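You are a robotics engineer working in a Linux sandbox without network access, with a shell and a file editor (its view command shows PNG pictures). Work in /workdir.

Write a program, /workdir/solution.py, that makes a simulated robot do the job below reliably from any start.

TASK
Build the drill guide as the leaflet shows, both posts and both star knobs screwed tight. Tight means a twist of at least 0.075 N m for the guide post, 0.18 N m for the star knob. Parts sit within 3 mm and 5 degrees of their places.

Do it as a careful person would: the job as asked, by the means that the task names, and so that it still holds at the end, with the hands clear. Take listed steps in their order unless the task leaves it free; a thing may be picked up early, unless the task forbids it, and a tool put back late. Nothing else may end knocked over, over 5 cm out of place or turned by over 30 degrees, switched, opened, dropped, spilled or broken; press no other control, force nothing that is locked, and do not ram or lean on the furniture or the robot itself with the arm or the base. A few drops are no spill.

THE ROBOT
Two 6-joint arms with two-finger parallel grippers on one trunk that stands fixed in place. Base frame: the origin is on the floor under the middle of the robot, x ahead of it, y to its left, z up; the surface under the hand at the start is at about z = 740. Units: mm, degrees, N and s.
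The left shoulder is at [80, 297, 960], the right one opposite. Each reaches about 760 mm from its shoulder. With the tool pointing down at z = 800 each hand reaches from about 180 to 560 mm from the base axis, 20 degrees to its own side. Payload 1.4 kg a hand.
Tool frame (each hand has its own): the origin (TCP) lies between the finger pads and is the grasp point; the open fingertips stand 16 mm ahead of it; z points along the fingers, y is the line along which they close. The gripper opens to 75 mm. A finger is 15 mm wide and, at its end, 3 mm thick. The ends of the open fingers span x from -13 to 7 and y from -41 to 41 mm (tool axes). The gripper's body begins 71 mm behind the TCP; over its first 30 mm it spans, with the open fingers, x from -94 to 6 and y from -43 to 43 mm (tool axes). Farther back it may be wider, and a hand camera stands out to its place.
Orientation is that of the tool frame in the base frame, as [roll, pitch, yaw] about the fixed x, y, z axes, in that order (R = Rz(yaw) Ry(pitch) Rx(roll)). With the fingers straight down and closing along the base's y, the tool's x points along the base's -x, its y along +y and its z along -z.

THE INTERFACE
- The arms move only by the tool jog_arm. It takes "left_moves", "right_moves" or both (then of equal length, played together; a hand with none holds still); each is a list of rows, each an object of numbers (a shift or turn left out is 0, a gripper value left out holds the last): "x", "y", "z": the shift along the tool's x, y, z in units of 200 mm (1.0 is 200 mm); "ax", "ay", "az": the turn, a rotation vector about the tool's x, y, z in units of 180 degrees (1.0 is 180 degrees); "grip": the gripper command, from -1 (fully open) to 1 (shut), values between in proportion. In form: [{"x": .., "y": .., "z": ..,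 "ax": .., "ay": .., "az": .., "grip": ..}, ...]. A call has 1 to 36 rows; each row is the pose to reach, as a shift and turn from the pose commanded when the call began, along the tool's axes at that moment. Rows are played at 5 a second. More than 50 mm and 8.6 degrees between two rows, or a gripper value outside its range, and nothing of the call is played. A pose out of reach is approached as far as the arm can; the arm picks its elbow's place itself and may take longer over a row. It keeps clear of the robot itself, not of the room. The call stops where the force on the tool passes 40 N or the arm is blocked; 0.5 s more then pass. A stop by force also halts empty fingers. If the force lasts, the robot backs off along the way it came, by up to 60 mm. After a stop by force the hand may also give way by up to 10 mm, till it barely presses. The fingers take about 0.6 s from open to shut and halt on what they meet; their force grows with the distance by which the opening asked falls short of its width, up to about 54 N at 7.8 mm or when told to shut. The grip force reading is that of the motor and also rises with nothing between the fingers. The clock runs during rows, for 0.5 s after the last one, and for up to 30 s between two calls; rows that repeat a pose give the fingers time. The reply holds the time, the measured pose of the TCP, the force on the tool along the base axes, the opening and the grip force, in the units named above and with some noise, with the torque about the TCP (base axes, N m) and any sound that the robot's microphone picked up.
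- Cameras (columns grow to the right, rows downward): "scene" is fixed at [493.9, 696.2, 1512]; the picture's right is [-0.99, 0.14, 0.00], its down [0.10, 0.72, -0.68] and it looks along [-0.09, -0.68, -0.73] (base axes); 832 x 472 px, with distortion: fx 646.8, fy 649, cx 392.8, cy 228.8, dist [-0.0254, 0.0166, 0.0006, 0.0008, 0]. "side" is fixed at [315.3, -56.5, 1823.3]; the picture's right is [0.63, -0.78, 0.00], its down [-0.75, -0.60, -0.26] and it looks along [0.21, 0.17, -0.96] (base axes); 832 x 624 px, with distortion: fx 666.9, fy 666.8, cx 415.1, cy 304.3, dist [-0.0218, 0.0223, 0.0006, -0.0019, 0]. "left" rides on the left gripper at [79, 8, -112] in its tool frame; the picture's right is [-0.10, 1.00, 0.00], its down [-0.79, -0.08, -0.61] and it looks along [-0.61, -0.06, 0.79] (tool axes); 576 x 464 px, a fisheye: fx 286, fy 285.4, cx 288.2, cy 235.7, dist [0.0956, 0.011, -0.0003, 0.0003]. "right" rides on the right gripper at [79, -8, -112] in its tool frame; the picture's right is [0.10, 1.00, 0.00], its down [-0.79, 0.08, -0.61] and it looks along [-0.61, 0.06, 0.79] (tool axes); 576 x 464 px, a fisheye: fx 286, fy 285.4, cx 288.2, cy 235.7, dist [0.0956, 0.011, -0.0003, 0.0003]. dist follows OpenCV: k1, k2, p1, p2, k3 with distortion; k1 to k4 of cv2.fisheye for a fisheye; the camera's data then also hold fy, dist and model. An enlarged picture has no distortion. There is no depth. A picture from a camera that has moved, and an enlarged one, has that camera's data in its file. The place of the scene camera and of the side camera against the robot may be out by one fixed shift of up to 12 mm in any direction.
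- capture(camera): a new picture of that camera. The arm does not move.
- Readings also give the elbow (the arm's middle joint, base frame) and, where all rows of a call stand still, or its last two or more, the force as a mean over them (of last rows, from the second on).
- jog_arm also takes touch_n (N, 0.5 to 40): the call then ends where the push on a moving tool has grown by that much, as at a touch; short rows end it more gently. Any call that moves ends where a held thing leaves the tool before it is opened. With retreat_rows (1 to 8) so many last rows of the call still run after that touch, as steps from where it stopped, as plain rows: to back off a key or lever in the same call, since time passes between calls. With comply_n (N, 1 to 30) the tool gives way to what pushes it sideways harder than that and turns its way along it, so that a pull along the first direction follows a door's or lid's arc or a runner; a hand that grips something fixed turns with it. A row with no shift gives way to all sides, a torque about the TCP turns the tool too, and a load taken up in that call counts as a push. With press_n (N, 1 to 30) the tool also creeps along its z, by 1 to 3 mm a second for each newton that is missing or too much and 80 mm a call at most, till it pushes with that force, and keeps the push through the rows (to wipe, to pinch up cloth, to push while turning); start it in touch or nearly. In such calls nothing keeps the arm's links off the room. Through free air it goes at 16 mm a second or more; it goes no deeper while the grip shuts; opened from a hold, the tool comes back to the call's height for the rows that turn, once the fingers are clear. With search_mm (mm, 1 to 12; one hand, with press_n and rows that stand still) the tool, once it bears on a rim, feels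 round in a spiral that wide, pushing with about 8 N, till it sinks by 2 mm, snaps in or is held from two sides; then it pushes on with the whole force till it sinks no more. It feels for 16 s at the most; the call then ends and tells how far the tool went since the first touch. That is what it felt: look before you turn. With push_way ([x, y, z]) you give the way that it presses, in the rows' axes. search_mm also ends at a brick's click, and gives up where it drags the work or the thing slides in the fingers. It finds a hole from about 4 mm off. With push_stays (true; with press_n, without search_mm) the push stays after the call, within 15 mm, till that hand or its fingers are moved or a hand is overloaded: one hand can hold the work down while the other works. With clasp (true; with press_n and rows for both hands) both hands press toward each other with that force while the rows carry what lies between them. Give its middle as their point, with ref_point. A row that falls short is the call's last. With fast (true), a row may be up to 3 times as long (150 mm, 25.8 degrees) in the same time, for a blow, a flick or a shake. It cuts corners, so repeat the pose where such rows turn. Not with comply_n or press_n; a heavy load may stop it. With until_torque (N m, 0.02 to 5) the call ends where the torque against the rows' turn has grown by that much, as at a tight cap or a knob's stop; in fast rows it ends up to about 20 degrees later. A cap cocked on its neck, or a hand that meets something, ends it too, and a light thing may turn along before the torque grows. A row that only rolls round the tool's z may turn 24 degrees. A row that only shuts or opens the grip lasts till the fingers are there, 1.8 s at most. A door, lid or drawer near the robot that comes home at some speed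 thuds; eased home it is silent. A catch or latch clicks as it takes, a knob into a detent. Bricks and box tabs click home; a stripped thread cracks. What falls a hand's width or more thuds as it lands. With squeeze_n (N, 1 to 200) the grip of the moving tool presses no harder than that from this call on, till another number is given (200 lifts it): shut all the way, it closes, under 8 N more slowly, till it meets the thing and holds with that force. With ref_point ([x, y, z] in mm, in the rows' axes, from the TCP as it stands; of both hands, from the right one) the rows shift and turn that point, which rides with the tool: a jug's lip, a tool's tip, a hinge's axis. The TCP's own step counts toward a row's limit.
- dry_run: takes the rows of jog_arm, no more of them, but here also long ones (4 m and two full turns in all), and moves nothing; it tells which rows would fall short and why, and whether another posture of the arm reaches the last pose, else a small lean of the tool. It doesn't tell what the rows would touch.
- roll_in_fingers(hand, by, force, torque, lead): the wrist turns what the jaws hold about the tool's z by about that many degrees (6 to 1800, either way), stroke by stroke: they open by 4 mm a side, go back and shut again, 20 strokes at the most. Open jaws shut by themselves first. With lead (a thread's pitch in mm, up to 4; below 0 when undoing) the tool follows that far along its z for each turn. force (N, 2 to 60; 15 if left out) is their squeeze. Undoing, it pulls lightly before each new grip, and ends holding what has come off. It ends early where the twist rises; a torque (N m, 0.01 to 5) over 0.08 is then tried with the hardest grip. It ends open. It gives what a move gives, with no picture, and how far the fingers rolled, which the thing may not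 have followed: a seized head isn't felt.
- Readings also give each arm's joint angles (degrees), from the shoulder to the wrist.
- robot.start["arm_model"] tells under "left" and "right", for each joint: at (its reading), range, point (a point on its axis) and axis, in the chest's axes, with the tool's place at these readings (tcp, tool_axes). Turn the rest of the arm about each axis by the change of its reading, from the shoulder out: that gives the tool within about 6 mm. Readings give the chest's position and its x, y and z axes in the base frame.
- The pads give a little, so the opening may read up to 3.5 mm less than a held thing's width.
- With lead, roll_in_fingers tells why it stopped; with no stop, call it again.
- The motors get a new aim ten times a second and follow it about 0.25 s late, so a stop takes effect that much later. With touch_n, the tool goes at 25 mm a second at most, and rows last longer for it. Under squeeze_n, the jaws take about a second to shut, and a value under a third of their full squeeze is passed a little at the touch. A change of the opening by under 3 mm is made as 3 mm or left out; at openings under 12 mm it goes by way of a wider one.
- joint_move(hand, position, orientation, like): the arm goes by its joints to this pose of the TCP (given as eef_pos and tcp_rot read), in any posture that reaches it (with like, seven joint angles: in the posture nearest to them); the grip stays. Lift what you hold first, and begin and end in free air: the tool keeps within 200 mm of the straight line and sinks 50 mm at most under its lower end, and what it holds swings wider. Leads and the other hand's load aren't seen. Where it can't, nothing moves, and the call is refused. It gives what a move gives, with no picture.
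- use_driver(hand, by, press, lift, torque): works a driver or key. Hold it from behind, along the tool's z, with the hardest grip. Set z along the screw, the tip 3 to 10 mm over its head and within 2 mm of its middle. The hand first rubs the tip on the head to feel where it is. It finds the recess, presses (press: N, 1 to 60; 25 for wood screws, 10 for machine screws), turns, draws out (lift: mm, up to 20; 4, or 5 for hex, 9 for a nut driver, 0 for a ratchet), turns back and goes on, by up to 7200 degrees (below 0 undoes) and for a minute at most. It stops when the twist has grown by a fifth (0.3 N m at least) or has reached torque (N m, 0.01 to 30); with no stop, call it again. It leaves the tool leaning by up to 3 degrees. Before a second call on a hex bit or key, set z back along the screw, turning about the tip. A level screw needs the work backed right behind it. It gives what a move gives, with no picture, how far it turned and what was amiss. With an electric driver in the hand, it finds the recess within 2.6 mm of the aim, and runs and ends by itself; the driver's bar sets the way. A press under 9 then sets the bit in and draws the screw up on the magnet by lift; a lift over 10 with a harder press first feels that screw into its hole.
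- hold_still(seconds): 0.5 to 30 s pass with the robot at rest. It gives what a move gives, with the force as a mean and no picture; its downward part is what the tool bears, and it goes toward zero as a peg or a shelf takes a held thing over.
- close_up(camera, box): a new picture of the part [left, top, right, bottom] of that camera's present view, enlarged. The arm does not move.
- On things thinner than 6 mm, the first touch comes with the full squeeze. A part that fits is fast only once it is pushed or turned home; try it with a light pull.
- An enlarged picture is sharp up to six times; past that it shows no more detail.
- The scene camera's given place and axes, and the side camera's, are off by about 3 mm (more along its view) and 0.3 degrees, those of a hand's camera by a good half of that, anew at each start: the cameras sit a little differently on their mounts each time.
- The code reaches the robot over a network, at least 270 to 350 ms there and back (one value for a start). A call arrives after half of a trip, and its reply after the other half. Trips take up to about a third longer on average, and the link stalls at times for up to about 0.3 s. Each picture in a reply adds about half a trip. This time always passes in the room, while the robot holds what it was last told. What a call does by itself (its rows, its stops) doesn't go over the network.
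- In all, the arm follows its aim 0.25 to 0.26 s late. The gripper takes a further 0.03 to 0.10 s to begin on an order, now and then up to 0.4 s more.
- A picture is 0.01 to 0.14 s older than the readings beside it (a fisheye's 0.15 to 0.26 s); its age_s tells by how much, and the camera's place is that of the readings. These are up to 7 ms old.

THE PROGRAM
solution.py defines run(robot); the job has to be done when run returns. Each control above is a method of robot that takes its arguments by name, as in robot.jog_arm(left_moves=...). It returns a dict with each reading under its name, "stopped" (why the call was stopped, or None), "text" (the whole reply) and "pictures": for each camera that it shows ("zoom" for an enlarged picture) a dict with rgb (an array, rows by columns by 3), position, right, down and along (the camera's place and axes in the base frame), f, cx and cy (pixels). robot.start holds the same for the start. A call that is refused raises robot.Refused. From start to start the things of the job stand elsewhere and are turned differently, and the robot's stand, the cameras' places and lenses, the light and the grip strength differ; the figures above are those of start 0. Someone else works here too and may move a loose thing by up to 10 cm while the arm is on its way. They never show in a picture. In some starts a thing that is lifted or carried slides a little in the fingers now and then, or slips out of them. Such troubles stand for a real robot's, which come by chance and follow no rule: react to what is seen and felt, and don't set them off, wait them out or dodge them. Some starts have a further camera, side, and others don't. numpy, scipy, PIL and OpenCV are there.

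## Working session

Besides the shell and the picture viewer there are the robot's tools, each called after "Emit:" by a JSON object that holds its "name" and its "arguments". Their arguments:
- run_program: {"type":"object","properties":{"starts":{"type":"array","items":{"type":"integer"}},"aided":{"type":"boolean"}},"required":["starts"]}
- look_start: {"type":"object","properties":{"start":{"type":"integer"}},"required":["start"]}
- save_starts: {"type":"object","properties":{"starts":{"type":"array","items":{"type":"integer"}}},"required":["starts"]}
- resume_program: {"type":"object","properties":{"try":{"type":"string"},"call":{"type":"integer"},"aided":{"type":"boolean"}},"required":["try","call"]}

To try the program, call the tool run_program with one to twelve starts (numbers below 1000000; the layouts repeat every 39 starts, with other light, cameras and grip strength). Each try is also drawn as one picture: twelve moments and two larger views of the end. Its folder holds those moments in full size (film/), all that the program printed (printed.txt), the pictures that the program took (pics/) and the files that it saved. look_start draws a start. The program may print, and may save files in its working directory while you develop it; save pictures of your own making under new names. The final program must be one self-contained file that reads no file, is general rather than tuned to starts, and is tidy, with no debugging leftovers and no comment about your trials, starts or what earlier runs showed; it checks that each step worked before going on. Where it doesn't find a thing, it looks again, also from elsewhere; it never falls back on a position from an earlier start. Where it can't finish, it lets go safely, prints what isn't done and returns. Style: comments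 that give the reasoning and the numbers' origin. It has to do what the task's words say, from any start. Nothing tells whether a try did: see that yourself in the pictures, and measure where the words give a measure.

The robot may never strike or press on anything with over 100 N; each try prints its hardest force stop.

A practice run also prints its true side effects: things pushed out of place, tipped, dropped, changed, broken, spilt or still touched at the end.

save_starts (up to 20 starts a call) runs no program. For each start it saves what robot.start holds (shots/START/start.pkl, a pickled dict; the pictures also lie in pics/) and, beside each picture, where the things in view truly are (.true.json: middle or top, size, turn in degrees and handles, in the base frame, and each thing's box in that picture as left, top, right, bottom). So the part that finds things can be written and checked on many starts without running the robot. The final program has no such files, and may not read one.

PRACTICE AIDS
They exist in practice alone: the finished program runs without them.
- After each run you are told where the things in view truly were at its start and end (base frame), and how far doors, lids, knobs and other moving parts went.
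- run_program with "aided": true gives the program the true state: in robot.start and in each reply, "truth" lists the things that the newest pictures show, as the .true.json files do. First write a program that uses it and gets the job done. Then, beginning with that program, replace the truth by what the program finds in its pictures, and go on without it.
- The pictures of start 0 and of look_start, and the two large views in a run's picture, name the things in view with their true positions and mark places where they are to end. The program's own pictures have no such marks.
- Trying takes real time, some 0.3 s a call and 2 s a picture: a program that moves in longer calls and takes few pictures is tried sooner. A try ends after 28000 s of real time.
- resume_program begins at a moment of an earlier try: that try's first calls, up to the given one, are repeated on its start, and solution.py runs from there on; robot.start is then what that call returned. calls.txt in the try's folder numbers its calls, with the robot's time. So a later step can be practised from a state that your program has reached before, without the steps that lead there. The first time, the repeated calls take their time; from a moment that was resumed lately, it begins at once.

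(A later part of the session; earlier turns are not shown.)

```bash
cd /workdir; ls; wc -l src/*.py dev/*.py; cat solution.py; cat src/a_geometry.py
```

```text
build.sh
dev
ed.py
lay.py
lg.sh
lv.sh
mont.py
pics
runs
shots
solution.py
src
src_v1
src_v2
src_v3
src_v4
st.sh
start0
   415 src/a_geometry.py
   586 src/b_vision.py
   317 src/c_motion.py
   246 src/d_finding.py
   506 src/e_hands.py
   154 src/f_job.py
    19 dev/col1.py
  2224 dev/core.py
    75 dev/dbg.py
    17 dev/err1.py
    37 dev/err2.py
    28 dev/exp_base.py
     4 dev/fr1.py
     9 dev/fr2.py
    96 dev/geo.py
    19 dev/grip1.py
    14 dev/grip2.py
    43 dev/grip3.py
    13 dev/heldstat.py
    11 dev/idstat.py
    15 dev/lay.py
    14 dev/meas1.py
    28 dev/off1.py
    18 dev/off2.py
    21 dev/off3.py
    11 dev/off4.py
    22 dev/play1.py
    23 dev/reach2.py
    76 dev/sim.py
    10 dev/t1.py
    14 dev/tint1.py
   152 dev/vis0.py
    23 dev/x1.py
    33 dev/x10.py
    39 dev/x11.py
    31 dev/x12.py
    41 dev/x2.py
    18 dev/x3.py
    22 dev/x4.py
     7 dev/x5.py
    25 dev/x6.py
    11 dev/x7.py
    11 dev/x8.py
    11 dev/x9.py
  5509 total
import sys; sys.path.insert(0,'/workdir/dev')
from x12 import run
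import contextlib
import functools
import itertools

import cv2
import numpy as np
from scipy.sparse.csgraph import dijkstra
from scipy.spatial import ConvexHull
from scipy.spatial.transform import Rotation

cv2.setNumThreads(1)

TABLE = 740.0       # height of the table top, from the task
UP = np.array([0.0, 0.0, 1.0])
DEG = np.pi / 180
TIP = np.array([0.0, 0.0, 12.0])    # the middle of the fingertips' pads, in the tool frame


# ---------------------------------------------------------------------------------------------
# Rigid poses: 4 x 4 matrices, in mm
# ---------------------------------------------------------------------------------------------

def pose(R=None, p=(0, 0, 0)):
    T = np.eye(4)
    if R is not None:
        T[:3, :3] = R
    T[:3, 3] = p
    return T


def shift(x=0.0, y=0.0, z=0.0):
    return pose(None, (x, y, z))


def inv(T):
    return pose(T[:3, :3].T, -T[:3, :3].T @ T[:3, 3])


def apply(T, points):
    return np.asarray(points, float) @ T[:3, :3].T + T[:3, 3]


def rot(vector):
    return cv2.Rodrigues(np.array(vector, float))[0]


def rotvec(R):
    return Rotation.from_matrix(R[:3, :3]).as_rotvec()


def spun(degrees):
    return pose(rot(UP * degrees * DEG))


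def step(six):
    """The pose reached by shifting and turning (a rotation vector) at the same time."""
    half = rot(np.divide(six[3:], 2))
    return pose(half @ half, half @ six[:3])


def difference(A, B):
    """Shift and rotation vector, in world axes, that take pose A to pose B."""
    return np.r_[B[:3, 3] - A[:3, 3], rotvec(B[:3, :3] @ A[:3, :3].T)]


def moved(T, six):
    """The inverse of difference()."""
    return pose(rot(six[3:]) @ T[:3, :3], T[:3, 3] + six[:3])


def adjoint(T):
    """Carries a small motion (shift, turn) from the frame T to the frame that T is given in."""
    A = np.zeros((6, 6))
    A[:3, :3] = A[3:, 3:] = T[:3, :3]
    A[:3, 3:] = np.cross(T[:3, 3], T[:3, :3].T).T
    return A


def norm(v):
    return np.linalg.norm(v, axis=-1)


def unit(v):
    return v / (norm(v)[..., None] + 1e-12)


def cross(a, b):
    return np.array([a[1] * b[2] - a[2] * b[1], a[2] * b[0] - a[0] * b[2], a[0] * b[1] - a[1] * b[0]])


def angle_about(axis, a, b):
    """The turn about the axis, in radians, from direction a to direction b."""
    return np.arctan2(axis @ cross(a, b), a @ b - (a @ axis) * (b @ axis))


def heading(v):
    return np.arctan2(v[1], v[0]) / DEG


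def lean(T):
    """Degrees between the frame's z and the vertical."""
    return np.arccos(np.clip(T[2, 2], -1, 1)) / DEG


def upright(T):
    """The same frame, stood straight about its origin."""
    axis = cross(T[:3, 2], UP)
    return pose(rot(unit(axis) * lean(T) * DEG) @ T[:3, :3], T[:3, 3])


def tool_pose(point, azimuth, tilt):
    """Fingers closing level, tilted from straight down towards the azimuth (degrees)."""
    return shift(*point) @ spun(azimuth) @ pose(rot([0, (180 - tilt) * DEG, 0]))


# ---------------------------------------------------------------------------------------------
# Shapes: edges to match in pictures, and solids that hide things or stand in the way
# ---------------------------------------------------------------------------------------------

class Shape:
    """Made of upright tubes and convex hulls. Each edge has a trust: the rims that touch the
    table merge with their own shadow and show 1 to 2 mm too wide, so they count little."""

    def __init__(self, colour=None, period=0):
        self.colour = colour
        self.period = period    # degrees after which it looks the same again; 0 for round things
        self.finest = np.inf    # pixels per mm beyond which its texture spoils its outline
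        self.curves, self.walls, self.tubes, self.hulls = [], [], [], []
        self.skin = np.zeros((0, 3))

    def curve(self, points, trust=1.0):
        points = np.array(points, float)
        run = np.r_[0, np.cumsum(norm(np.diff(points, axis=0)))]
        self.curves.append((points, run, trust))
        return self

    def circle(self, r, z, x=0.0, trust=1.0):
        a = np.linspace(0, 2 * np.pi, 73)
        return self.curve(np.c_[x + r * np.cos(a), r * np.sin(a), z + 0 * a], trust)

    def tube(self, r, z0, z1, x=0.0, bore=0.0, outline=True):
        self.tubes.append((x, r, bore, z0, z1))
        if outline:
            self.walls.append((x, r, z0, z1))
        a = np.linspace(0, 2 * np.pi, max(8, int(r)), endpoint=False)
        for z in np.linspace(z0, z1, 2 + int((z1 - z0) / 7)):
            self.skin = np.r_[self.skin, np.c_[x + r * np.cos(a), r * np.sin(a), z + 0 * a]]
        return self

    def hull(self, corners, spacing=7.0):
        corners = np.array(corners, float)
        hull = ConvexHull(corners)
        self.hulls.append(np.unique(hull.equations.round(6), axis=0))
        points = [corners]
        for a, b, c in corners[hull.simplices]:
            n = 1 + int(max(norm(b - a), norm(c - a), norm(c - b)) / spacing)
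            points.append([a + (b - a) * i / n + (c - a) * j / n
                           for i in range(n + 1) for j in range(n + 1 - i)])
        points = np.vstack(points)
        first = np.unique(np.round(points / spacing), axis=0, return_index=True)[1]
        self.skin = np.r_[self.skin, corners, points[first]]
        return self

    def box(self, xs, ys, zs, spacing=7.0):
        return self.hull([(x, y, z) for x in xs for y in ys for z in zs], spacing)

    def resting(self, point, azimuth, tilt):
        """Its pose on the table, with its middle over the point, tilted about its x axis."""
        T = spun(azimuth) @ pose(rot([tilt * DEG, 0, 0]))
        return shift(*(point[:2] - apply(T, self.bounds[0])[:2]), TABLE - apply(T, self.skin)[:, 2].min()) @ T

    def coloured(self):
        """The part of the skin that has the shape's colour."""
        return self.skin

    def bounds(self):
        """The middle of the box round the shape, its half sizes, and half its diagonal."""
        low, high = self.skin.min(0), self.skin.max(0)
        return (low + high) / 2, (high - low) / 2, norm(high - low) / 2

    def edges(self, eye, spacing):
        """Points on the edges that an eye sees, with the edge's direction and trust at each."""
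        curves = list(self.curves)
        for x, r, z0, z1 in self.walls:
            far = np.hypot(eye[0] - x, eye[1])
            if far > 1.05 * r:
                for a in np.arctan2(eye[1], eye[0] - x) + np.array([-1, 1]) * np.arccos(r / far):
                    ends = np.array([(x + r * np.cos(a), r * np.sin(a), z) for z in (z0, z1)])
                    curves.append((ends, np.array([0, z1 - z0]), 1.0))
        found = []
        for points, run, trust in curves:
            n = max(2, int(run[-1] / spacing))
            at = (np.arange(n) + 0.5) * run[-1] / n
            i = np.searchsorted(run, at) - 1
            way = unit(points[i + 1] - points[i])
            found.append(np.c_[points[i] + way * (at - run[i])[:, None], way, np.full(n, trust)])
        found = np.vstack(found)
        found = found[~self.hides(found[:, :3], eye, -0.15)]
        return found[:, :3], found[:, 3:6], found[:, 6]

    def hides(self, points, eye, grow):
        """Which points the solids, grown by that much, hide from the eye."""
        far = norm(eye - points)
        way = unit(eye - points) + 1e-9
        flat = way[:, 0] ** 2 + way[:, 1] ** 2
        hidden = np.zeros(len(points), bool)

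        def through_disc(x, r):
            mid = ((x - points[:, 0]) * way[:, 0] - points[:, 1] * way[:, 1]) / flat
            outside = ((points[:, 0] - x) ** 2 + points[:, 1] ** 2 - r * r) / flat
            half = np.sqrt(np.maximum(mid * mid - outside, 0))
            return mid - half, mid + half

        for x, r, bore, z0, z1 in self.tubes:
            low, high = ((z - points[:, 2]) / way[:, 2] for z in (z0 - grow, z1 + grow))
            a, b = through_disc(x, r + grow)
            a = np.maximum(np.maximum(np.minimum(low, high), a), 0)
            b = np.minimum(np.minimum(np.maximum(low, high), b), far)
            length = b - a
            if bore > max(grow, 0):
                c, d = through_disc(x, bore - grow)
                length -= np.maximum(np.minimum(b, d) - np.maximum(a, c), 0)
            hidden |= length > 0.05
        for planes in self.hulls:
            rate = way @ planes[:, :3].T + 1e-12
            at = (grow - points @ planes[:, :3].T - planes[:, 3]) / rate
            enter = np.where(rate < 0, at, 0).max(1).clip(0)
            hidden |= np.minimum(np.where(rate > 0, at, np.inf).min(1), far) - enter > 0.05
        return hidden

    def distance(self, points):
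        """The least distance of the points from the solids; below zero inside."""
        least = np.inf
        for x, r, bore, z0, z1 in self.tubes:
            out = np.hypot(points[:, 0] - x, points[:, 1])
            out = np.maximum(out - r, bore - out if bore else -r)
            up = np.maximum(points[:, 2] - z1, z0 - points[:, 2])
            both = np.where((out > 0) & (up > 0), np.hypot(out, up), np.maximum(out, up))
            least = min(least, both.min())
        for planes in self.hulls:
            least = min(least, (points @ planes[:, :3].T + planes[:, 3]).max(1).min())
        return least


def clearance(solids, others, enough):
    """The least distance between two lists of (shape, pose), up to enough."""
    least = enough
    for b, B in others:
        middle, half, radius = b.bounds
        back = inv(B)
        for a, A in solids:
            T = back @ A
            if norm(apply(T, a.bounds[0]) - middle) < a.bounds[2] + radius + least:
                points = apply(T, a.skin)
                points = points[(np.abs(points - middle) < half + max(least, 1)).all(1)]
                if len(points):
                    least = min(least, b.distance(points))
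    return least


# The parts' measures below were taken from enlarged pictures. Each origin is the middle of the
# part's underside, and x runs along the line of the two posts.
POST_X = 60.0       # from the middle of the base to each post
BOSS_TOP = 26.0
POCKET_FLOOR = 5.0
POST_LENGTH = 181.0
POST_FOOT = 14.0    # the threaded end that goes into the boss
POST_SHOULDER = 153.6


def base_shape():
    s = Shape("teal", 180)
    for z, trust in ((9.6, 1.0), (0.0, 0.05)):
        for k in (-1, 1):
            s.curve([(85 * k, -37, z), (85 * k, 37, z)], trust)
            s.curve([(-67, 54.9 * k, z), (67, 54.9 * k, z)], trust)
    s.hull([(x * i, y * j, z) for x, y in ((84.8, 38), (79, 49), (68, 54.7))
            for i in (-1, 1) for j in (-1, 1) for z in (0, 9.5)], 12)
    for x in (-POST_X, POST_X):
        s.tube(12.95, 10, BOSS_TOP, x, bore=6.5).circle(12.95, BOSS_TOP - 0.2, x)
        s.circle(12.95, 10, x, 0.2).circle(6.5, BOSS_TOP, x).circle(5.3, BOSS_TOP - 1.2, x)
    s.tube(28.85, 10, 16, bore=23.9).circle(28.85, 15.8).circle(28.85, 10, 0, 0.2)
    return s.circle(23.9, 16).circle(22.45, 14.6)


def ring_shape(colour, r, height, mouth, bore, bevel):
    """The bore is chamfered on top, and the outer rim may be below."""
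    s = Shape(colour).tube(r, 0, height, bore=mouth)
    s.circle(r - 0.15, height - 0.15).circle(r - 0.1, bevel, trust=0.05).circle(r - bevel, 0, trust=0.05)
    return s.circle(mouth, height).circle(bore, height - mouth + bore).circle(bore, 0)


def bush_shape():
    s = Shape("steel").tube(9.4, 20, 32).tube(6, 0, 20)
    return s.circle(9.2, 31.8).circle(9.4, 20, trust=0.3).circle(3.4, 32).circle(5.7, 0.3)


def post_shape():
    s = Shape("steel").tube(6, POST_FOOT, POST_SHOULDER - 1).tube(4.9, 0.5, POST_FOOT)
    s.tube(2.95, POST_SHOULDER, POST_LENGTH - 0.5).circle(2.7, POST_LENGTH - 0.3)
    s.circle(6, POST_SHOULDER - 1).circle(5, POST_SHOULDER)
    return s.circle(6, POST_FOOT).circle(4.6, 0.3)


def spring_shape():
    s = Shape("steel").tube(9.5, 0, 55, bore=7.5)
    s.finest = 1.3      # the coils blur into a grey tube
    return s.circle(9.5, 54.5).circle(7.5, 54.5, trust=0.3).circle(9.5, 0.5, trust=0.05)


def carriage_shape():
    s = Shape("teal", 180).box((-50, 50), (-8.7, 8.7), (56.8, 80.7))
    s.tube(17.85, 52.5, 84.7).circle(17.85, 84.7).circle(17.85, 52.5)
    for k in (-1, 1):
        x = k * POST_X
        s.tube(13.35, 49, 85.2, x, bore=6.45)
        s.circle(13.35, 85.2, x).circle(6.45, 85.2, x).circle(13.35, 49, x, 0.05)
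        for y in (-8.7, 8.7):
            for z in (56.8, 80.7):
                s.curve([(19 * k, y, z), (46 * k, y, z)])
    s.coloured = s.skin
    s.tube(14.6, 16, 52.5).tube(6, 0, 16, outline=False)
    s.tube(11, 84.7, 87, outline=False).circle(11, 87)
    # The hexagonal drive shank: 10 mm across its flats, with two corners on the y axis.
    a = np.arange(30, 391, 60) * DEG
    top = np.c_[5.75 * np.cos(a), 5.75 * np.sin(a), 104 + 0 * a]
    for corner in top[:6]:
        s.curve([corner, corner - 17 * UP], 0.3)
    return s.curve(top, 0.3).hull(np.r_[top[:6], top[:6] - 17 * UP])


def yoke_shape():
    s = Shape("red", 180).tube(35.85, 0, 16, bore=25.9)
    s.circle(35.85, 15.8).circle(25.9, 15.8)
    s.circle(35.85, 0.2, trust=0.05).circle(25.9, 0.2, trust=0.05)
    for k in (-1, 1):
        x = k * POST_X
        s.tube(12.45, 0, 16, x, bore=3.45).box((32 * k, 52 * k), (-9.3, 9.3), (0, 15.4))
        s.circle(12.45, 15.8, x).circle(3.45, 15.8, x).circle(12.45, 0.2, x, 0.05)
        for y in (-9.3, 9.3):
            s.curve([(36 * k, y, 15.4), (50 * k, y, 15.4)])
            s.curve([(36 * k, y, 0.2), (50 * k, y, 0.2)], 0.05)
    return s


def knob_shape():
    s = Shape("black", 60).tube(8.5, 0, 9).circle(8.5, 0.2, trust=0.05).circle(3.2, 20)
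    a = np.arange(0, 361, 5) * DEG
    r = 13.4 + 1.33 * np.cos(6 * a)
    for z, scale in ((9.0, 1.0), (18.5, 1.0), (20.0, 0.89)):
        s.curve(np.c_[scale * r * np.cos(a), scale * r * np.sin(a), z + 0 * a])
    s.tube(11.9, 9, 19.8, outline=False)
    return s.hull([(13.4 * np.cos(b), 13.4 * np.sin(b), z) for b in a[:-1:12] for z in (9, 18.5)])


def rack_shape():
    """The wooden block with the posts and the bush in it."""
    s = Shape("wood", 360).box((-95, 95), (-40, 40), (0, 34), 12)
    for z, trust in ((34, 1.0), (0, 0.05)):
        s.curve([(-95, -40, z), (95, -40, z), (95, 40, z), (-95, 40, z), (-95, -40, z)], trust)
    return s


def rest_shape():
    """The wooden stand under the carriage; only in the way, never looked for."""
    s = Shape().box((-80, 80), (-32, 32), (0, 8), 12)
    return s.box((-76, -44), (-21, 21), (8, 62), 12).box((44, 76), (-21, 21), (8, 62), 12)


def finger_shape(side):
    """One finger, in the tool frame, with its pad at y = 0."""
    def mirrored(points):
        return np.array(points, float) * [1, side, 1]

    s = Shape()
    s.hull(mirrored([(6, 0, 16), (6, 2.6, 16), (-6.6, 0, 15), (-6.6, 2.6, 15),
                     (6, 1, -11.5), (6, 7.7, -11.5), (-29, 0.6, -11.5), (-29, 7.7, -11.5)]), 3.5)
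    s.hull(mirrored([(6, 1, -11.5), (6, 7.7, -11.5), (-29, 0.6, -11.5), (-29, 7.7, -11.5),
                     (-62, 2, -47), (-62, 22, -47), (6, 2, -47), (6, 22, -47)]))
    s.hull(mirrored([(-62, 2, -47), (-62, 22, -47), (6, 2, -47), (6, 22, -47)]
                    + [(x, y, z) for x in (6, -102) for y in (3, 28) for z in (-60, -76)]))
    # Its outline against the table, as the hand's own camera sees it.
    for ends in ([(3.2, 0, 15.6), (-5.5, -0.1, 14.7)], [(-9.4, 0, 11.4), (-29.3, 0.6, -12.1)],
                 [(6, 3, 14.1), (5.9, 7.15, -8.8)], [(5.9, 8.65, -14), (6.1, 17.55, -35.8)],
                 [(5.3, 0.95, 16), (5.7, 1.7, 16.1)]):
        s.curve(mirrored(ends))
    return s


def gripper_shape():
    """The gripper's body and motor."""
    s = Shape().box((-100, 9), (-46, 46), (-100, -71)).tube(30, -200, -100, -44)
    s.box((-100, 6), (-30, 30), (-71, -59))     # the fingers' racks
    return s.box((-98, -70), (-20, 20), (-122, -100))


SHAPES = {
    "base": base_shape(), "insert": ring_shape("orange", 22, 24, 7.8, 6.4, 1.2), "bush": bush_shape(),
    "post": post_shape(), "seat": ring_shape("yellow", 13, 14, 7.7, 6.7, 0.15), "spring": spring_shape(),
    "carriage": carriage_shape(), "yoke": yoke_shape(), "knob": knob_shape(),
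    "rack": rack_shape(), "rest": rest_shape(), "gripper": gripper_shape(),
    "finger+": finger_shape(1), "finger-": finger_shape(-1),
    # A tilted cube on a bar; wide enough for either hand, as the two sit to opposite sides.
    "camera": Shape().box((-14, 75), (-16, 16), (-128, -114))
                     .hull([(x, y, z) for x, z in ((87, -105), (70, -118), (101, -122), (84, -136)) for y in (-21, 21)]),
    # The wrist's two motors, in the frame of the last joint's housing.
    "wrist": Shape().box((-148, -70), (-32, 32), (-230, -148), 10)
                    .box((-110, -10), (-42, 42), (-285, -200), 10),
    "forearm": Shape().tube(45, -30, 270),
    # The robot's own platform and mast, in the chest's frame, and the foot of an arm under its shoulder.
    "trunk": Shape().box((-150, 172), (-445, 445), (-220, -96), 300).tube(50, -96, 500, -38),
    "foot": Shape().tube(60, -60, 75),
}
```

```bash
cd /workdir; cat src/b_vision.py
```

```text
# ---------------------------------------------------------------------------------------------
# Pictures
# ---------------------------------------------------------------------------------------------

class Lens:
    """Turns points in a camera's frame into pixels and back."""

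    def __init__(self, picture):
        self.height, self.width = picture["rgb"].shape[:2]
        self.f = np.array([picture["f"], picture.get("fy", picture["f"])])
        self.centre = np.array([picture["cx"], picture["cy"]])
        self.fisheye = picture.get("model") == "fisheye"
        self.k = picture.get("dist")

    def stretch(self, angle):
        return np.polyval(np.r_[self.k[::-1], 1], angle * angle)

    def project(self, points):
        if self.fisheye:
            out = np.hypot(points[:, 0], points[:, 1]) + 1e-9
            angle = np.arctan2(out, points[:, 2])
            flat = points[:, :2] * (angle * self.stretch(angle) / out)[:, None]
        else:
            flat = points[:, :2] / np.maximum(points[:, 2:], 1e-3)
        return flat * self.f + self.centre

    def rays(self, pixels):
        flat = (np.array(pixels, float) - self.centre) / self.f
        if not self.fisheye:
            return unit(np.c_[flat, np.ones(len(flat))])
        angle = out = norm(flat) + 1e-9
        for _ in range(12):
            angle = out / self.stretch(angle)
        return np.c_[flat * (np.sin(angle) / out)[:, None], np.cos(angle)]

    def within(self, pixels, border=4):
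        return ((pixels > border) & (pixels < [self.width - border, self.height - border])).all(1)


def camera_pose(picture):
    u, _, v = np.linalg.svd(np.array([picture["right"], picture["down"], picture["along"]]).T)
    return pose(u @ v, picture["position"])


def chest_pose(readings):
    return pose(np.array(readings["chest axes"]).T, readings["chest position"])


class View(Lens):
    """A picture from a hand's camera, prepared for finding edges and colours in it."""

    WAYS = 12   # edge directions told apart
    # The parts' tints, as log(red / green) and log(blue / green) less those of the table. Taken
    # against the table, they depend little on the light and the camera's colour cast.
    TINTS = {"teal": (-0.64, 0.29), "red": (0.69, 0.14), "orange": (0.36, -0.35), "yellow": (0.0, -0.58)}

    def __init__(self, picture, arm):
        super().__init__(picture)
        self.arm = arm
        self.rgb = picture["rgb"]
        self.image = cv2.GaussianBlur(self.rgb.astype(np.float32), (0, 0), 0.7)
        # The logarithm gives an edge in the gripper's shadow the same strength as one in light.
        self.log = np.log(cv2.GaussianBlur(self.image, (0, 0), 1.0) + 12)
        self.slopes = [cv2.Sobel(self.log, -1, *order) / 8 for order in ((1, 0), (0, 1))]
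        self.maps = {}
        self.tint = self.log[..., [0, 2]] - self.log[..., [1]]

    def reduced(self, factor):
        """The same view with fewer pixels."""
        rgb = cv2.resize(self.rgb, None, fx=factor, fy=factor, interpolation=cv2.INTER_AREA)
        (f, fy), (cx, cy) = self.f * factor, (self.centre + 0.5) * factor - 0.5
        model = "fisheye" if self.fisheye else None
        return View({"rgb": rgb, "f": f, "fy": fy, "cx": cx, "cy": cy, "dist": self.k, "model": model}, self.arm)

    def on_level(self, pixels, z):
        """Where the rays of these pixels reach that height; far away if they never do."""
        camera = self.arm.camera.pose
        rays = self.rays(pixels) @ camera[:3, :3].T
        return camera[:3, 3] + rays * ((z - camera[2, 3]) / np.minimum(rays[:, 2], -0.01))[:, None]

    def pixels_of(self, points):
        return self.project(apply(inv(self.arm.camera.pose), points))

    def painted(self, colour):
        """Which pixels have that colour. Black plastic and steel both show as small dark grey spots."""
        tint = self.tint - self.arm.table_tint
        if colour not in self.TINTS:
            size = int(55 * self.f[0] / (self.arm.camera.pose[2, 3] - TABLE))     # 55 mm on the table
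            darker = cv2.morphologyEx(self.log.mean(2), cv2.MORPH_BLACKHAT, np.ones((size, size), np.uint8))
            return (darker > 0.35) & (tint[..., 1] > 0) & (np.abs(tint[..., 0]) < 0.25)
        tints = np.array(list(self.TINTS.values()))
        along = tint @ unit(tints).T
        i = list(self.TINTS).index(colour)
        return (along.argmax(2) == i) & (along[..., i] > 0.5 * norm(tints[i]))

    def edge_map(self, way):
        """From 0 to 1: how clearly an edge with this normal passes each pixel."""
        if way not in self.maps:
            c, s = np.cos(way * np.pi / self.WAYS), np.sin(way * np.pi / self.WAYS)
            gx, gy = self.slopes
            across, along = gx * c + gy * s, gy * c - gx * s
            clear = (np.sqrt(np.einsum("ijk,ijk->ij", across, across))
                     - np.sqrt(np.einsum("ijk,ijk->ij", along, along))).clip(0).astype(np.float32)
            self.maps[way] = cv2.GaussianBlur(clear / (clear + 0.04), (0, 0), 1.5)
        return self.maps[way]

    def match(self, pixels, normals, reach):
        """The mean edge strength under an outline, for every shift of it up to reach pixels."""
        total = np.zeros((2 * reach + 1, 2 * reach + 1), np.float32)
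        ways = np.round(np.arctan2(normals[:, 1], normals[:, 0]) / np.pi * self.WAYS).astype(int)
        for (x, y), way in zip(np.round(pixels).astype(int) - reach, ways % self.WAYS):
            patch = self.edge_map(way)[max(y, 0):max(y + 2 * reach + 1, 0),
                                       max(x, 0):max(x + 2 * reach + 1, 0)]
            top, left = max(-y, 0), max(-x, 0)
            total[top:top + patch.shape[0], left:left + patch.shape[1]] += patch
        return total / len(pixels)

    def nearest_edges(self, pixels, normals, reach):
        """For each point, the offset along its normal to the likeliest edge, and its clarity."""
        steps = np.arange(-reach - 2, reach + 3)
        sideways = normals[:, ::-1] * [-1, 1]
        profiles = []
        for aside in (-1.5, 0, 1.5):
            grid = (pixels + aside * sideways)[:, None] + steps[:, None] * normals[:, None]
            profiles.append(cv2.remap(self.image, grid.astype(np.float32), None, cv2.INTER_LINEAR,
                                      borderMode=cv2.BORDER_REPLICATE))
        mean = sum(profiles) / 3
        slope = norm(mean[:, 2:] - mean[:, :-2]) / 2
        before, here, after = slope[:, :-2], slope[:, 1:-1], slope[:, 2:]
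        curve = np.minimum(before - 2 * here + after, -1e-6)
        offset = steps[2:-2] + np.clip(0.5 * (before - after) / curve, -0.5, 0.5)
        # An edge that crosses the profile at a slant belongs to something else.
        slant = norm(profiles[2] - profiles[0])[:, 2:-2] / 3
        strength = (here - slant).clip(0) * (here >= before) * (here > after)
        strength /= strength + 1.0 + 0.01 * norm(mean[:, 2:-2])
        best = (np.sqrt(here) * strength * np.exp(-0.5 * (offset / (0.6 * reach)) ** 2)).argmax(1)
        rows = np.arange(len(pixels))
        return offset[rows, best], strength[rows, best]


# ---------------------------------------------------------------------------------------------
# What the robot believes: one Kalman filter over the arms' errors and the places of all things
# ---------------------------------------------------------------------------------------------

class Belief:
    """The covariance of all estimates. Each owner keeps its own mean and takes corrections."""

    def __init__(self):
        self.cov = np.zeros((0, 0))
        self.rows = {}

    def reset(self, owner, sigma):
        """Gives the owner's estimate these errors, unrelated to any other. Sigma is a vector, or
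        a matrix with one independent error in each column."""
        if owner not in self.rows:
            self.rows[owner] = slice(len(self.cov), len(self.cov) + len(sigma))
            self.cov = np.pad(self.cov, (0, len(sigma)))
        rows = self.rows[owner]
        self.cov[rows] = self.cov[:, rows] = 0
        self.loosen(owner, sigma)

    def saved(self):
        return self.cov.copy(), dict(self.rows), [dict(vars(owner)) for owner in self.rows]

    def restore(self, saved):
        self.cov, self.rows, states = saved
        for owner, state in zip(self.rows, states):
            vars(owner).update(state)

    @contextlib.contextmanager
    def trial(self):
        """Whatever is learnt or added within this is forgotten again."""
        saved = self.saved()
        yield
        self.restore(saved)

    def forget(self, owner):
        gone = self.rows.pop(owner)
        self.cov = np.delete(np.delete(self.cov, gone, 0), gone, 1)
        size = gone.stop - gone.start
        for other, rows in self.rows.items():
            if rows.start > gone.start:
                self.rows[other] = slice(rows.start - size, rows.stop - size)

    def loosen(self, owner, sigma):
        rows = self.rows[owner]
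        sigma = np.diag(sigma) if np.ndim(sigma) == 1 else sigma
        self.cov[rows, rows] += sigma @ sigma.T

    def correct(self, change):
        for owner, rows in self.rows.items():
            if change[rows].any():
                owner.correct(change[rows])


class Frame:
    """An uncertain pose that rides on a parent: an arm, another frame, or the room (None)."""

    def __init__(self, belief, parent, local, sigma):
        self.belief = belief
        self.put(parent, local, sigma)

    def put(self, parent, local, sigma):
        self.parent, self.local = parent, local
        self.belief.reset(self, sigma)

    def correct(self, change):
        self.local = self.local @ step(change)

    @property
    def pose(self):
        return self.local if self.parent is None else self.parent.pose @ self.local

    def hand_over(self, parent):
        """From now on it rides on this parent; what is known of its place stays the same."""
        local = self.pose if parent is None else inv(parent.pose) @ self.pose
        change = np.eye(len(self.belief.cov))
        change[self.belief.rows[self]] = self.sway()
        if parent is not None:
            change[self.belief.rows[self]] -= adjoint(inv(local)) @ parent.sway()
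        self.belief.cov = change @ self.belief.cov @ change.T
        self.parent, self.local = parent, local

    def sway(self):
        """How the frame moves, in its own axes, with each of the filter's unknowns."""
        if self.parent is None:
            J = np.zeros((6, len(self.belief.cov)))
        else:
            J = adjoint(inv(self.local)) @ self.parent.sway()
        J[:, self.belief.rows[self]] += np.eye(6)
        return J


def spread(across, up, tilt, yaw):
    """The six errors of a frame, from mm and degrees."""
    return np.array([across, across, up, tilt * DEG, tilt * DEG, yaw * DEG])


class Thing(Frame):
    def __init__(self, belief, kind, parent, local, sigma):
        super().__init__(belief, parent, local, sigma)
        self.kind = kind
        self.support = 0.0      # the share of its edges that the last look found
        self.missed = False     # it should have shown well in the last look, and did not
        self.proof = 0.0        # its best support so far; each look that misses it takes some away
        self.fitted = False     # it is built into the guide

    @property
    def shape(self):
        return SHAPES[self.kind]

    @property
    def middle(self):
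        return apply(self.pose, self.shape.bounds[0])

    @property
    def root(self):
        """The thing itself, or what it stands in."""
        return self.parent.root if isinstance(self.parent, Thing) else self

    def loosen(self, sigma):
        """Adds errors that are meant in the room's axes, about the thing's middle."""
        self.belief.loosen(self, adjoint(inv(self.pose) @ shift(*self.middle)) * sigma)

    def doubt(self, mm):
        """It may have gone about that far: over the table, or in the plane of the fingers' pads."""
        root = self.root
        if root.parent is None:
            root.loosen(spread(mm, 0, 0, 0.6 * mm * (root.shape.period > 0 or lean(root.pose) > 10)))
        else:
            sigma = np.r_[mm, 0.15, mm, np.array([0.3, 1.7 * mm, 0.6]) * DEG]
            self.belief.loosen(root, adjoint(inv(root.local) @ shift(*TIP)) * sigma)
            self.belief.loosen(root, spread(0, 0, 0, mm * bool(root.shape.period)))


class Kinematics:
    """The arm's six joints, from the model that the robot gives."""

    JOINTS = [0, 1, 3, 4, 5, 6]     # the third of the seven readings belongs to no joint
    LEAST_BEND = 15 * DEG           # with a straighter elbow the arm can't be steered

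    def __init__(self, model, chest):
        def column(name):
            return np.array(model[name], float)[self.JOINTS]

        self.axes = unit(column("axis")) @ chest[:3, :3].T
        self.points = apply(chest, column("point"))
        self.rest, self.limits = column("at") * DEG, column("range") * DEG
        u, _, v = np.linalg.svd(np.array(model["tool_axes"]).T)
        self.tool = chest @ pose(u @ v, model["tcp"])
        self.shoulder = self.points[0]
        # The last two axes meet in a point that lies in the plane of the arm.
        self.wrist = self.points[5] + self.axes[5] * ((self.points[4] - self.points[5]) @ self.axes[5])

    def forward(self, q):
        """The tool's pose, and each joint's axis and a point on it."""
        R, p = np.eye(3), np.zeros(3)
        axes, points = np.empty((6, 3)), np.empty((6, 3))
        for i in range(6):
            axes[i], points[i] = R @ self.axes[i], R @ self.points[i] + p
            R = R @ rot(self.axes[i] * (q[i] - self.rest[i]))
            p = points[i] - R @ self.points[i]
        return pose(R, p) @ self.tool, axes, points

    @staticmethod
    def jacobian(T, axes, points):
        return np.r_[np.cross(axes, T[:3, 3] - points).T, axes.T]

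    def bend(self, q):
        """How far the elbow is from straight."""
        upper, fore = self.points[2] - self.points[1], self.points[3] - self.points[2]
        return q[2] - self.rest[2] + angle_about(self.axes[1], upper, fore)

    def swing_for(self, goal):
        """The first joint's turn from its rest for a pose of the tool."""
        wrist = apply(goal @ inv(self.tool), self.wrist)
        return angle_about(self.axes[0], self.wrist - self.shoulder, wrist - self.shoulder)

    def solve(self, goal):
        """The joint angles for a pose of the tool, elbow up; None if it is too far. The limits are
        not looked at."""
        def turned(axis, angle, point):
            return shift(*point) @ pose(rot(axis * angle)) @ shift(*-point)

        axes, points, wrist = self.axes, self.points, self.wrist
        motion, swing = goal @ inv(self.tool), self.swing_for(goal)
        motion = turned(axes[0], -swing, points[0]) @ motion
        last = motion[:3, :3] @ axes[5]
        pitch = angle_about(axes[1], axes[5], last)
        hand = rot(axes[1] * pitch)
        yaw = angle_about(hand @ axes[4], hand @ axes[5], last)
        roll = angle_about(last, rot(hand @ axes[4] * yaw) @ hand @ axes[1], motion[:3, :3] @ axes[1])
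        upper, fore = points[2] - points[1], points[3] - points[2]
        span = apply(motion, wrist) + hand @ (points[3] - wrist) - points[1]
        bend = (span @ span - upper @ upper - fore @ fore) / (2 * norm(upper) * norm(fore))
        if abs(bend) > np.cos(self.LEAST_BEND):
            return None
        elbow = np.arccos(bend) - angle_about(axes[1], upper, fore)
        lift = angle_about(axes[1], upper + rot(axes[1] * elbow) @ fore, span)
        q = self.rest + [swing, lift, elbow, pitch - lift - elbow, yaw, roll]
        middle = self.limits.mean(1)
        return middle + (q - middle + np.pi) % (2 * np.pi) - np.pi


class Limb(Kinematics):
    """Where an arm's tool truly is. The readings come from the motors, and the tool lies some
    degrees from them. The difference is made up of these errors, which the filter learns."""

    ERRORS = np.r_[
        np.array([1.0, 1.5, 1.5, 2.5, 2.5, 2.5]) * DEG,     # the joints' zeros
        np.full(6, 0.25) * DEG,                             # what changes from posture to posture
        np.full(6, 0.6) * DEG,                              # per radian of each joint
        np.full(4, 0.3) * DEG,                              # sag per 100 mm of the load's lever
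        5, 5, 5, 0.3 * DEG, 0.3 * DEG, 0.3 * DEG,           # the arm's foot
        2, 2, 4, 0.3 * DEG, 0.3 * DEG, 0.3 * DEG]           # the tool on its flange
    LOCAL = slice(6, 12)
    # No weight holds the first joint to one side of its gear, so the arm stays behind by this much
    # whichever way the motor turns. Pictures show it as 2.7 mm from side to side, 500 mm out.
    BACKLASH = 0.155 * DEG
    kind = "arm"

    def __init__(self, belief, side, start):
        super().__init__(start["arm_model"][side], chest_pose(start))
        self.belief, self.side = belief, side
        self.errors = np.zeros(len(self.ERRORS))
        belief.reset(self, self.ERRORS)
        self.q = self.swing = None
        self.behind = 0.0       # where the arm stands in the backlash
        self.take(start)
        self.lens = Lens(start["pictures"][side])
        self.mount = inv(self.read) @ camera_pose(start["pictures"][side])
        # The given place of the camera is off by about 1.5 mm, more along its view, and 0.2 degrees.
        self.camera = Frame(belief, self, self.mount, spread(1.2, 2.8, 0.2, 0.2))
        self.table_tint = None

    def take(self, reply):
        """Takes in the readings of a reply."""
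        turn = Rotation.from_euler("xyz", reply[self.side + "_tcp_rot"], degrees=True)
        self.read = pose(turn.as_matrix(), reply[self.side + "_eef_pos"])
        self.gap = reply[self.side + "_finger_gap"]
        self.force = np.array(reply.get(self.side + "_mean force", reply[self.side + "_wrist_force"]))
        q = np.array(reply[self.side + "_joint angles"])[self.JOINTS] * DEG
        swing = self.swing_for(self.read)
        if self.q is not None:
            self.behind = np.clip(self.behind + self.swing - swing, -self.BACKLASH, self.BACKLASH)
            # What was learnt about this posture alone fades over some 60 degrees of a joint.
            keep = np.ones(len(self.errors))
            keep[self.LOCAL] = np.exp(-np.abs(q - self.q) / (60 * DEG))
            rows = self.belief.rows[self]
            self.errors *= keep
            self.belief.cov[rows] *= keep[:, None]
            self.belief.cov[:, rows] *= keep
            self.belief.loosen(self, self.ERRORS * np.sqrt(1 - keep ** 2))
        self.q, self.swing = q, swing
        self.effect = self.effects(q)

    def jolt(self, swung):
        """A move that swung the first joint that far may have left the joints elsewhere in their play."""
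        sigma = np.zeros(len(self.ERRORS))
        sigma[self.LOCAL] = 0.025 * DEG
        sigma[self.LOCAL.start] = np.clip(0.3 * abs(swung), 0.045 * DEG, 0.1 * DEG)
        self.belief.loosen(self, sigma)

    def effects(self, q):
        """How each error moves the tool in this posture, in the tool's axes."""
        T, axes, points = self.forward(q)
        back = np.kron(np.eye(2), T[:3, :3].T)
        joints = back @ self.jacobian(T, axes, points)
        masses = np.array([points[2], points[3], (points[3] + T[:3, 3]) / 2])
        beyond = np.array([masses.mean(0), masses[1:].mean(0), masses[2], masses[2]])
        levers = -np.cross(axes[1:5], UP) * (beyond - points[1:5]) / 100
        usual = np.array([30, 30, 85, 50, 90, 0]) * DEG
        return np.c_[joints, joints, joints * (q - usual), joints[:, 1:5] * levers.sum(1),
                     adjoint(inv(T) @ shift(*self.shoulder)), np.eye(6)]

    def correct(self, change):
        self.errors = self.errors + change

    @property
    def pose(self):
        return self.read @ step(self.effect @ self.errors + self.effect[:, 0] * self.behind)

    def sway(self):
        J = np.zeros((6, len(self.belief.cov)))
        J[:, self.belief.rows[self]] = self.effect
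        return J


def hidden(points, eye, solids, grow=0.6):
    """Which of the points the solids, a list of (shape, pose), hide from the eye."""
    result = np.zeros(len(points), bool)
    if len(points):
        middle = points.mean(0)
        size, way = norm(points - middle).max(), unit(eye - middle)
        for shape, where in solids:
            off = apply(where, shape.bounds[0]) - middle
            if norm(off - way * np.clip(off @ way, 0, norm(eye - middle))) < size + shape.bounds[2]:
                back = inv(where)
                result |= shape.hides(apply(back, points), apply(back, eye), grow)
    return result


class Fit:
    """Matches one thing's edges in one view, and corrects the filter by what it finds."""

    def __init__(self, view, thing, blockers):
        self.view, self.thing = view, thing
        self.belief, self.camera = thing.belief, view.arm.camera
        self.blockers = blockers    # gives the shapes, with their poses, that may hide the thing
        self.limit = 110            # pixels; it is sought no farther than this from its believed place
        scale = view.f[0] / norm(apply(thing.pose, thing.shape.bounds[0]) - self.camera.pose[:3, 3])
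        if scale > 1.2 * thing.shape.finest:
            self.view = view.reduced(thing.shape.finest / scale)
            self.limit *= thing.shape.finest / scale

    def outline(self, offset=np.eye(4), spacing=3.0):
        """The pixels, normals and trust of the visible edges, and how each pixel moves with the thing."""
        world = self.thing.pose
        T = inv(self.camera.pose) @ world
        self.scale = self.view.f[0] / norm(apply(T, self.thing.shape.bounds[0]))
        eye = self.camera.pose[:3, 3]
        points, ways, trust = self.thing.shape.edges(apply(inv(world @ offset), eye), max(spacing / self.scale, 0.7))
        points, ways = apply(offset, points), ways @ offset[:3, :3].T
        seen = apply(T, points)[:, 2] > 20
        seen &= ~hidden(apply(world, points), eye, self.blockers())
        points, ways, trust = points[seen], ways[seen], trust[seen]
        pixels = self.view.project(apply(T, points))
        slopes = np.stack([(self.view.project(apply(T, points + 0.01 * axis)) - pixels) / 0.01
                           for axis in np.eye(3)], 2)
        along = unit(np.einsum("nij,nj->ni", slopes, ways))
        motion = np.concatenate([slopes, np.cross(points[:, None], slopes)], 2)
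        if isinstance(self.thing.parent, Limb):
            trust = np.where(trust < 0.1, 0.7, trust)       # in the air it has no shadow
        elif lean(world) > 45:      # fallen over, it touches the table elsewhere
            trust = np.where(apply(world, points)[:, 2] < TABLE + 2, 0.05, np.where(trust < 0.1, 1, trust))
        return pixels, along[:, ::-1] * [1, -1], trust, motion

    def sway(self):
        """How the thing moves against the camera with each of the filter's unknowns."""
        return self.thing.sway() - adjoint(inv(self.thing.pose) @ self.camera.pose) @ self.camera.sway()

    def solve(self, J, offsets, weights, robust):
        """One step of the iterated filter, from offsets that the pixels show along the rows of J."""
        H = self.sway()
        cross = self.belief.cov @ H.T
        prior = H @ cross
        offsets = offsets + J @ H @ self.change
        fitted = H @ self.change
        for _ in range(4):
            misses = offsets - J @ fitted
            w = weights / (1 + (misses / robust) ** 2) ** 2
            A = J.T @ (J * w[:, None])
            gain = np.linalg.inv(np.eye(6) + A @ prior)
            pull = gain @ J.T @ (w * offsets)
            fitted = prior @ pull
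        self.belief.correct(cross @ pull - self.change)
        self.change, self.surprise = cross @ pull, np.sqrt(max(pull @ prior @ pull, 0))
        self.gained = cross @ gain @ A @ cross.T
        return offsets - J @ fitted

    def open_turns(self):
        """The axes about which the filter is unsure of the thing by over 4 degrees, as rows for
        solve(), and a list of angles to try about them, each with the motion that it makes."""
        H = self.sway()
        cov = H @ self.belief.cov @ H.T
        axes = np.eye(6)[3:6 if self.thing.shape.period else 5]
        variances, ways = np.linalg.eigh(axes @ cov @ axes.T)
        wide = variances > (4 * DEG) ** 2
        axes, variances = ways.T[wide] @ axes, variances[wide]
        counts = np.minimum(2 * np.sqrt(variances) / DEG, (self.thing.shape.period or 180) / 2) // 5
        grid = itertools.product(*(np.arange(-n, n + 1) * 5 * DEG for n in counts))
        return axes, [(np.array(angles), cov @ axes.T @ (angles / variances)) for angles in grid]

    def place(self, limit, axes, turns):
        """Slides the outline, with each of the turns, over the picture as far as the filter is
        unsure, and takes the best match. False if the thing is out of sight."""
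        pixels, normals, trust, motion = self.outline(spacing=5)
        if self.view.within(pixels).sum() < 10:
            return False
        G = motion.mean(0) @ self.sway()
        unsure = G @ self.belief.cov @ G.T + 4 * np.eye(2)
        reach = int(min(3.5 * np.sqrt(np.linalg.eigvalsh(unsure)[1]), limit))
        grid = np.stack(np.meshgrid(*[np.arange(-reach, reach + 1)] * 2), 2) + G @ self.change
        likely = np.exp(-0.012 * np.einsum("ijk,kl,ijl->ij", grid, np.linalg.inv(unsure), grid))
        best = -1, None, None
        for angles, change in turns:
            outline = self.outline(step(change), 5)[:2] if change.any() else (pixels, normals)
            if len(outline[0]) > 0.5 * len(pixels):
                score = self.view.match(*outline, reach) * likely
                if score.max() > best[0]:
                    row, column = np.unravel_index(score.argmax(), score.shape)
                    best = score.max(), angles, np.array([column, row]) - reach
        _, angles, slide = best
        firm = np.full(len(axes), DEG ** -2)
        if angles.any():
            self.solve(axes, angles, firm, np.inf)
            motion = self.outline(spacing=5)[3]
        if len(motion):
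            self.solve(np.r_[motion.mean(0), axes], np.r_[slide, 0 * angles], np.r_[1, 1, firm], np.inf)
        return True

    def run(self):
        """Finds the thing near its believed pose and sets support: the share of its edges seen."""
        self.change = np.zeros(len(self.belief.cov))
        self.support, self.count, self.surprise = 0.0, 0, 0.0
        axes, turns = self.open_turns()
        if not self.place(self.limit, axes, turns) or not self.place(12, axes, [turns[len(turns) // 2]]):
            return self
        for reach in (7, 5, 4, 3, 3, 2, 2):
            pixels, normals, trust, motion = self.outline()
            inside = self.view.within(pixels)
            if inside.sum() < 12:
                self.support = 0.0
                return self
            normals, trust = normals[inside], trust[inside]
            offsets, clarity = self.view.nearest_edges(pixels[inside], normals, reach)
            # Neighbouring points err alike, so all of them count as 30 at the most.
            error = np.hypot(0.3, 0.12 * self.scale) * max(1, reach / 4)
            weights = trust * clarity * min(0.4, 30 / trust.sum()) / error ** 2
            near = max(0.35 * reach, 0.3 * self.scale)
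            misses = self.solve(np.einsum("ni,nij->nj", normals, motion[inside]), offsets, weights, near)
            self.support = (trust * clarity / (1 + (misses / (1.5 * near)) ** 4)).sum() / trust.sum()
            self.count = trust.sum()
        return self

    def colour_share(self):
        """The share of the pixels inside the thing's outline that have its colour."""
        shape, world, camera = self.thing.shape, self.thing.pose, self.camera.pose
        if shape.colour not in View.TINTS:
            return 1.0
        outline = self.view.pixels_of(apply(world, shape.skin))
        low, high = outline.min(0).clip(1), outline.max(0).clip(1, [self.view.width - 2, self.view.height - 2])
        pixels = np.stack(np.meshgrid(*np.linspace(low, high, 25).T), 2).reshape(-1, 2).round()
        pixels = pixels[self.view.within(pixels, 0)]
        eye, rays = camera[:3, 3], self.view.rays(pixels) @ camera[:3, :3].T
        far = norm(apply(world, shape.bounds[0]) - eye)
        inside = hidden(eye + rays * (far + shape.bounds[2]), eye, [(shape, world)], -0.5)
        inside &= ~hidden(eye + rays * far, eye, self.blockers())
        columns, rows = pixels[inside].astype(int).T
        return self.view.painted(shape.colour)[rows, columns].mean() if len(rows) > 10 else 1.0

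    def keep(self):
        cov = self.belief.cov - self.gained
        self.belief.cov = (cov + cov.T) / 2
```

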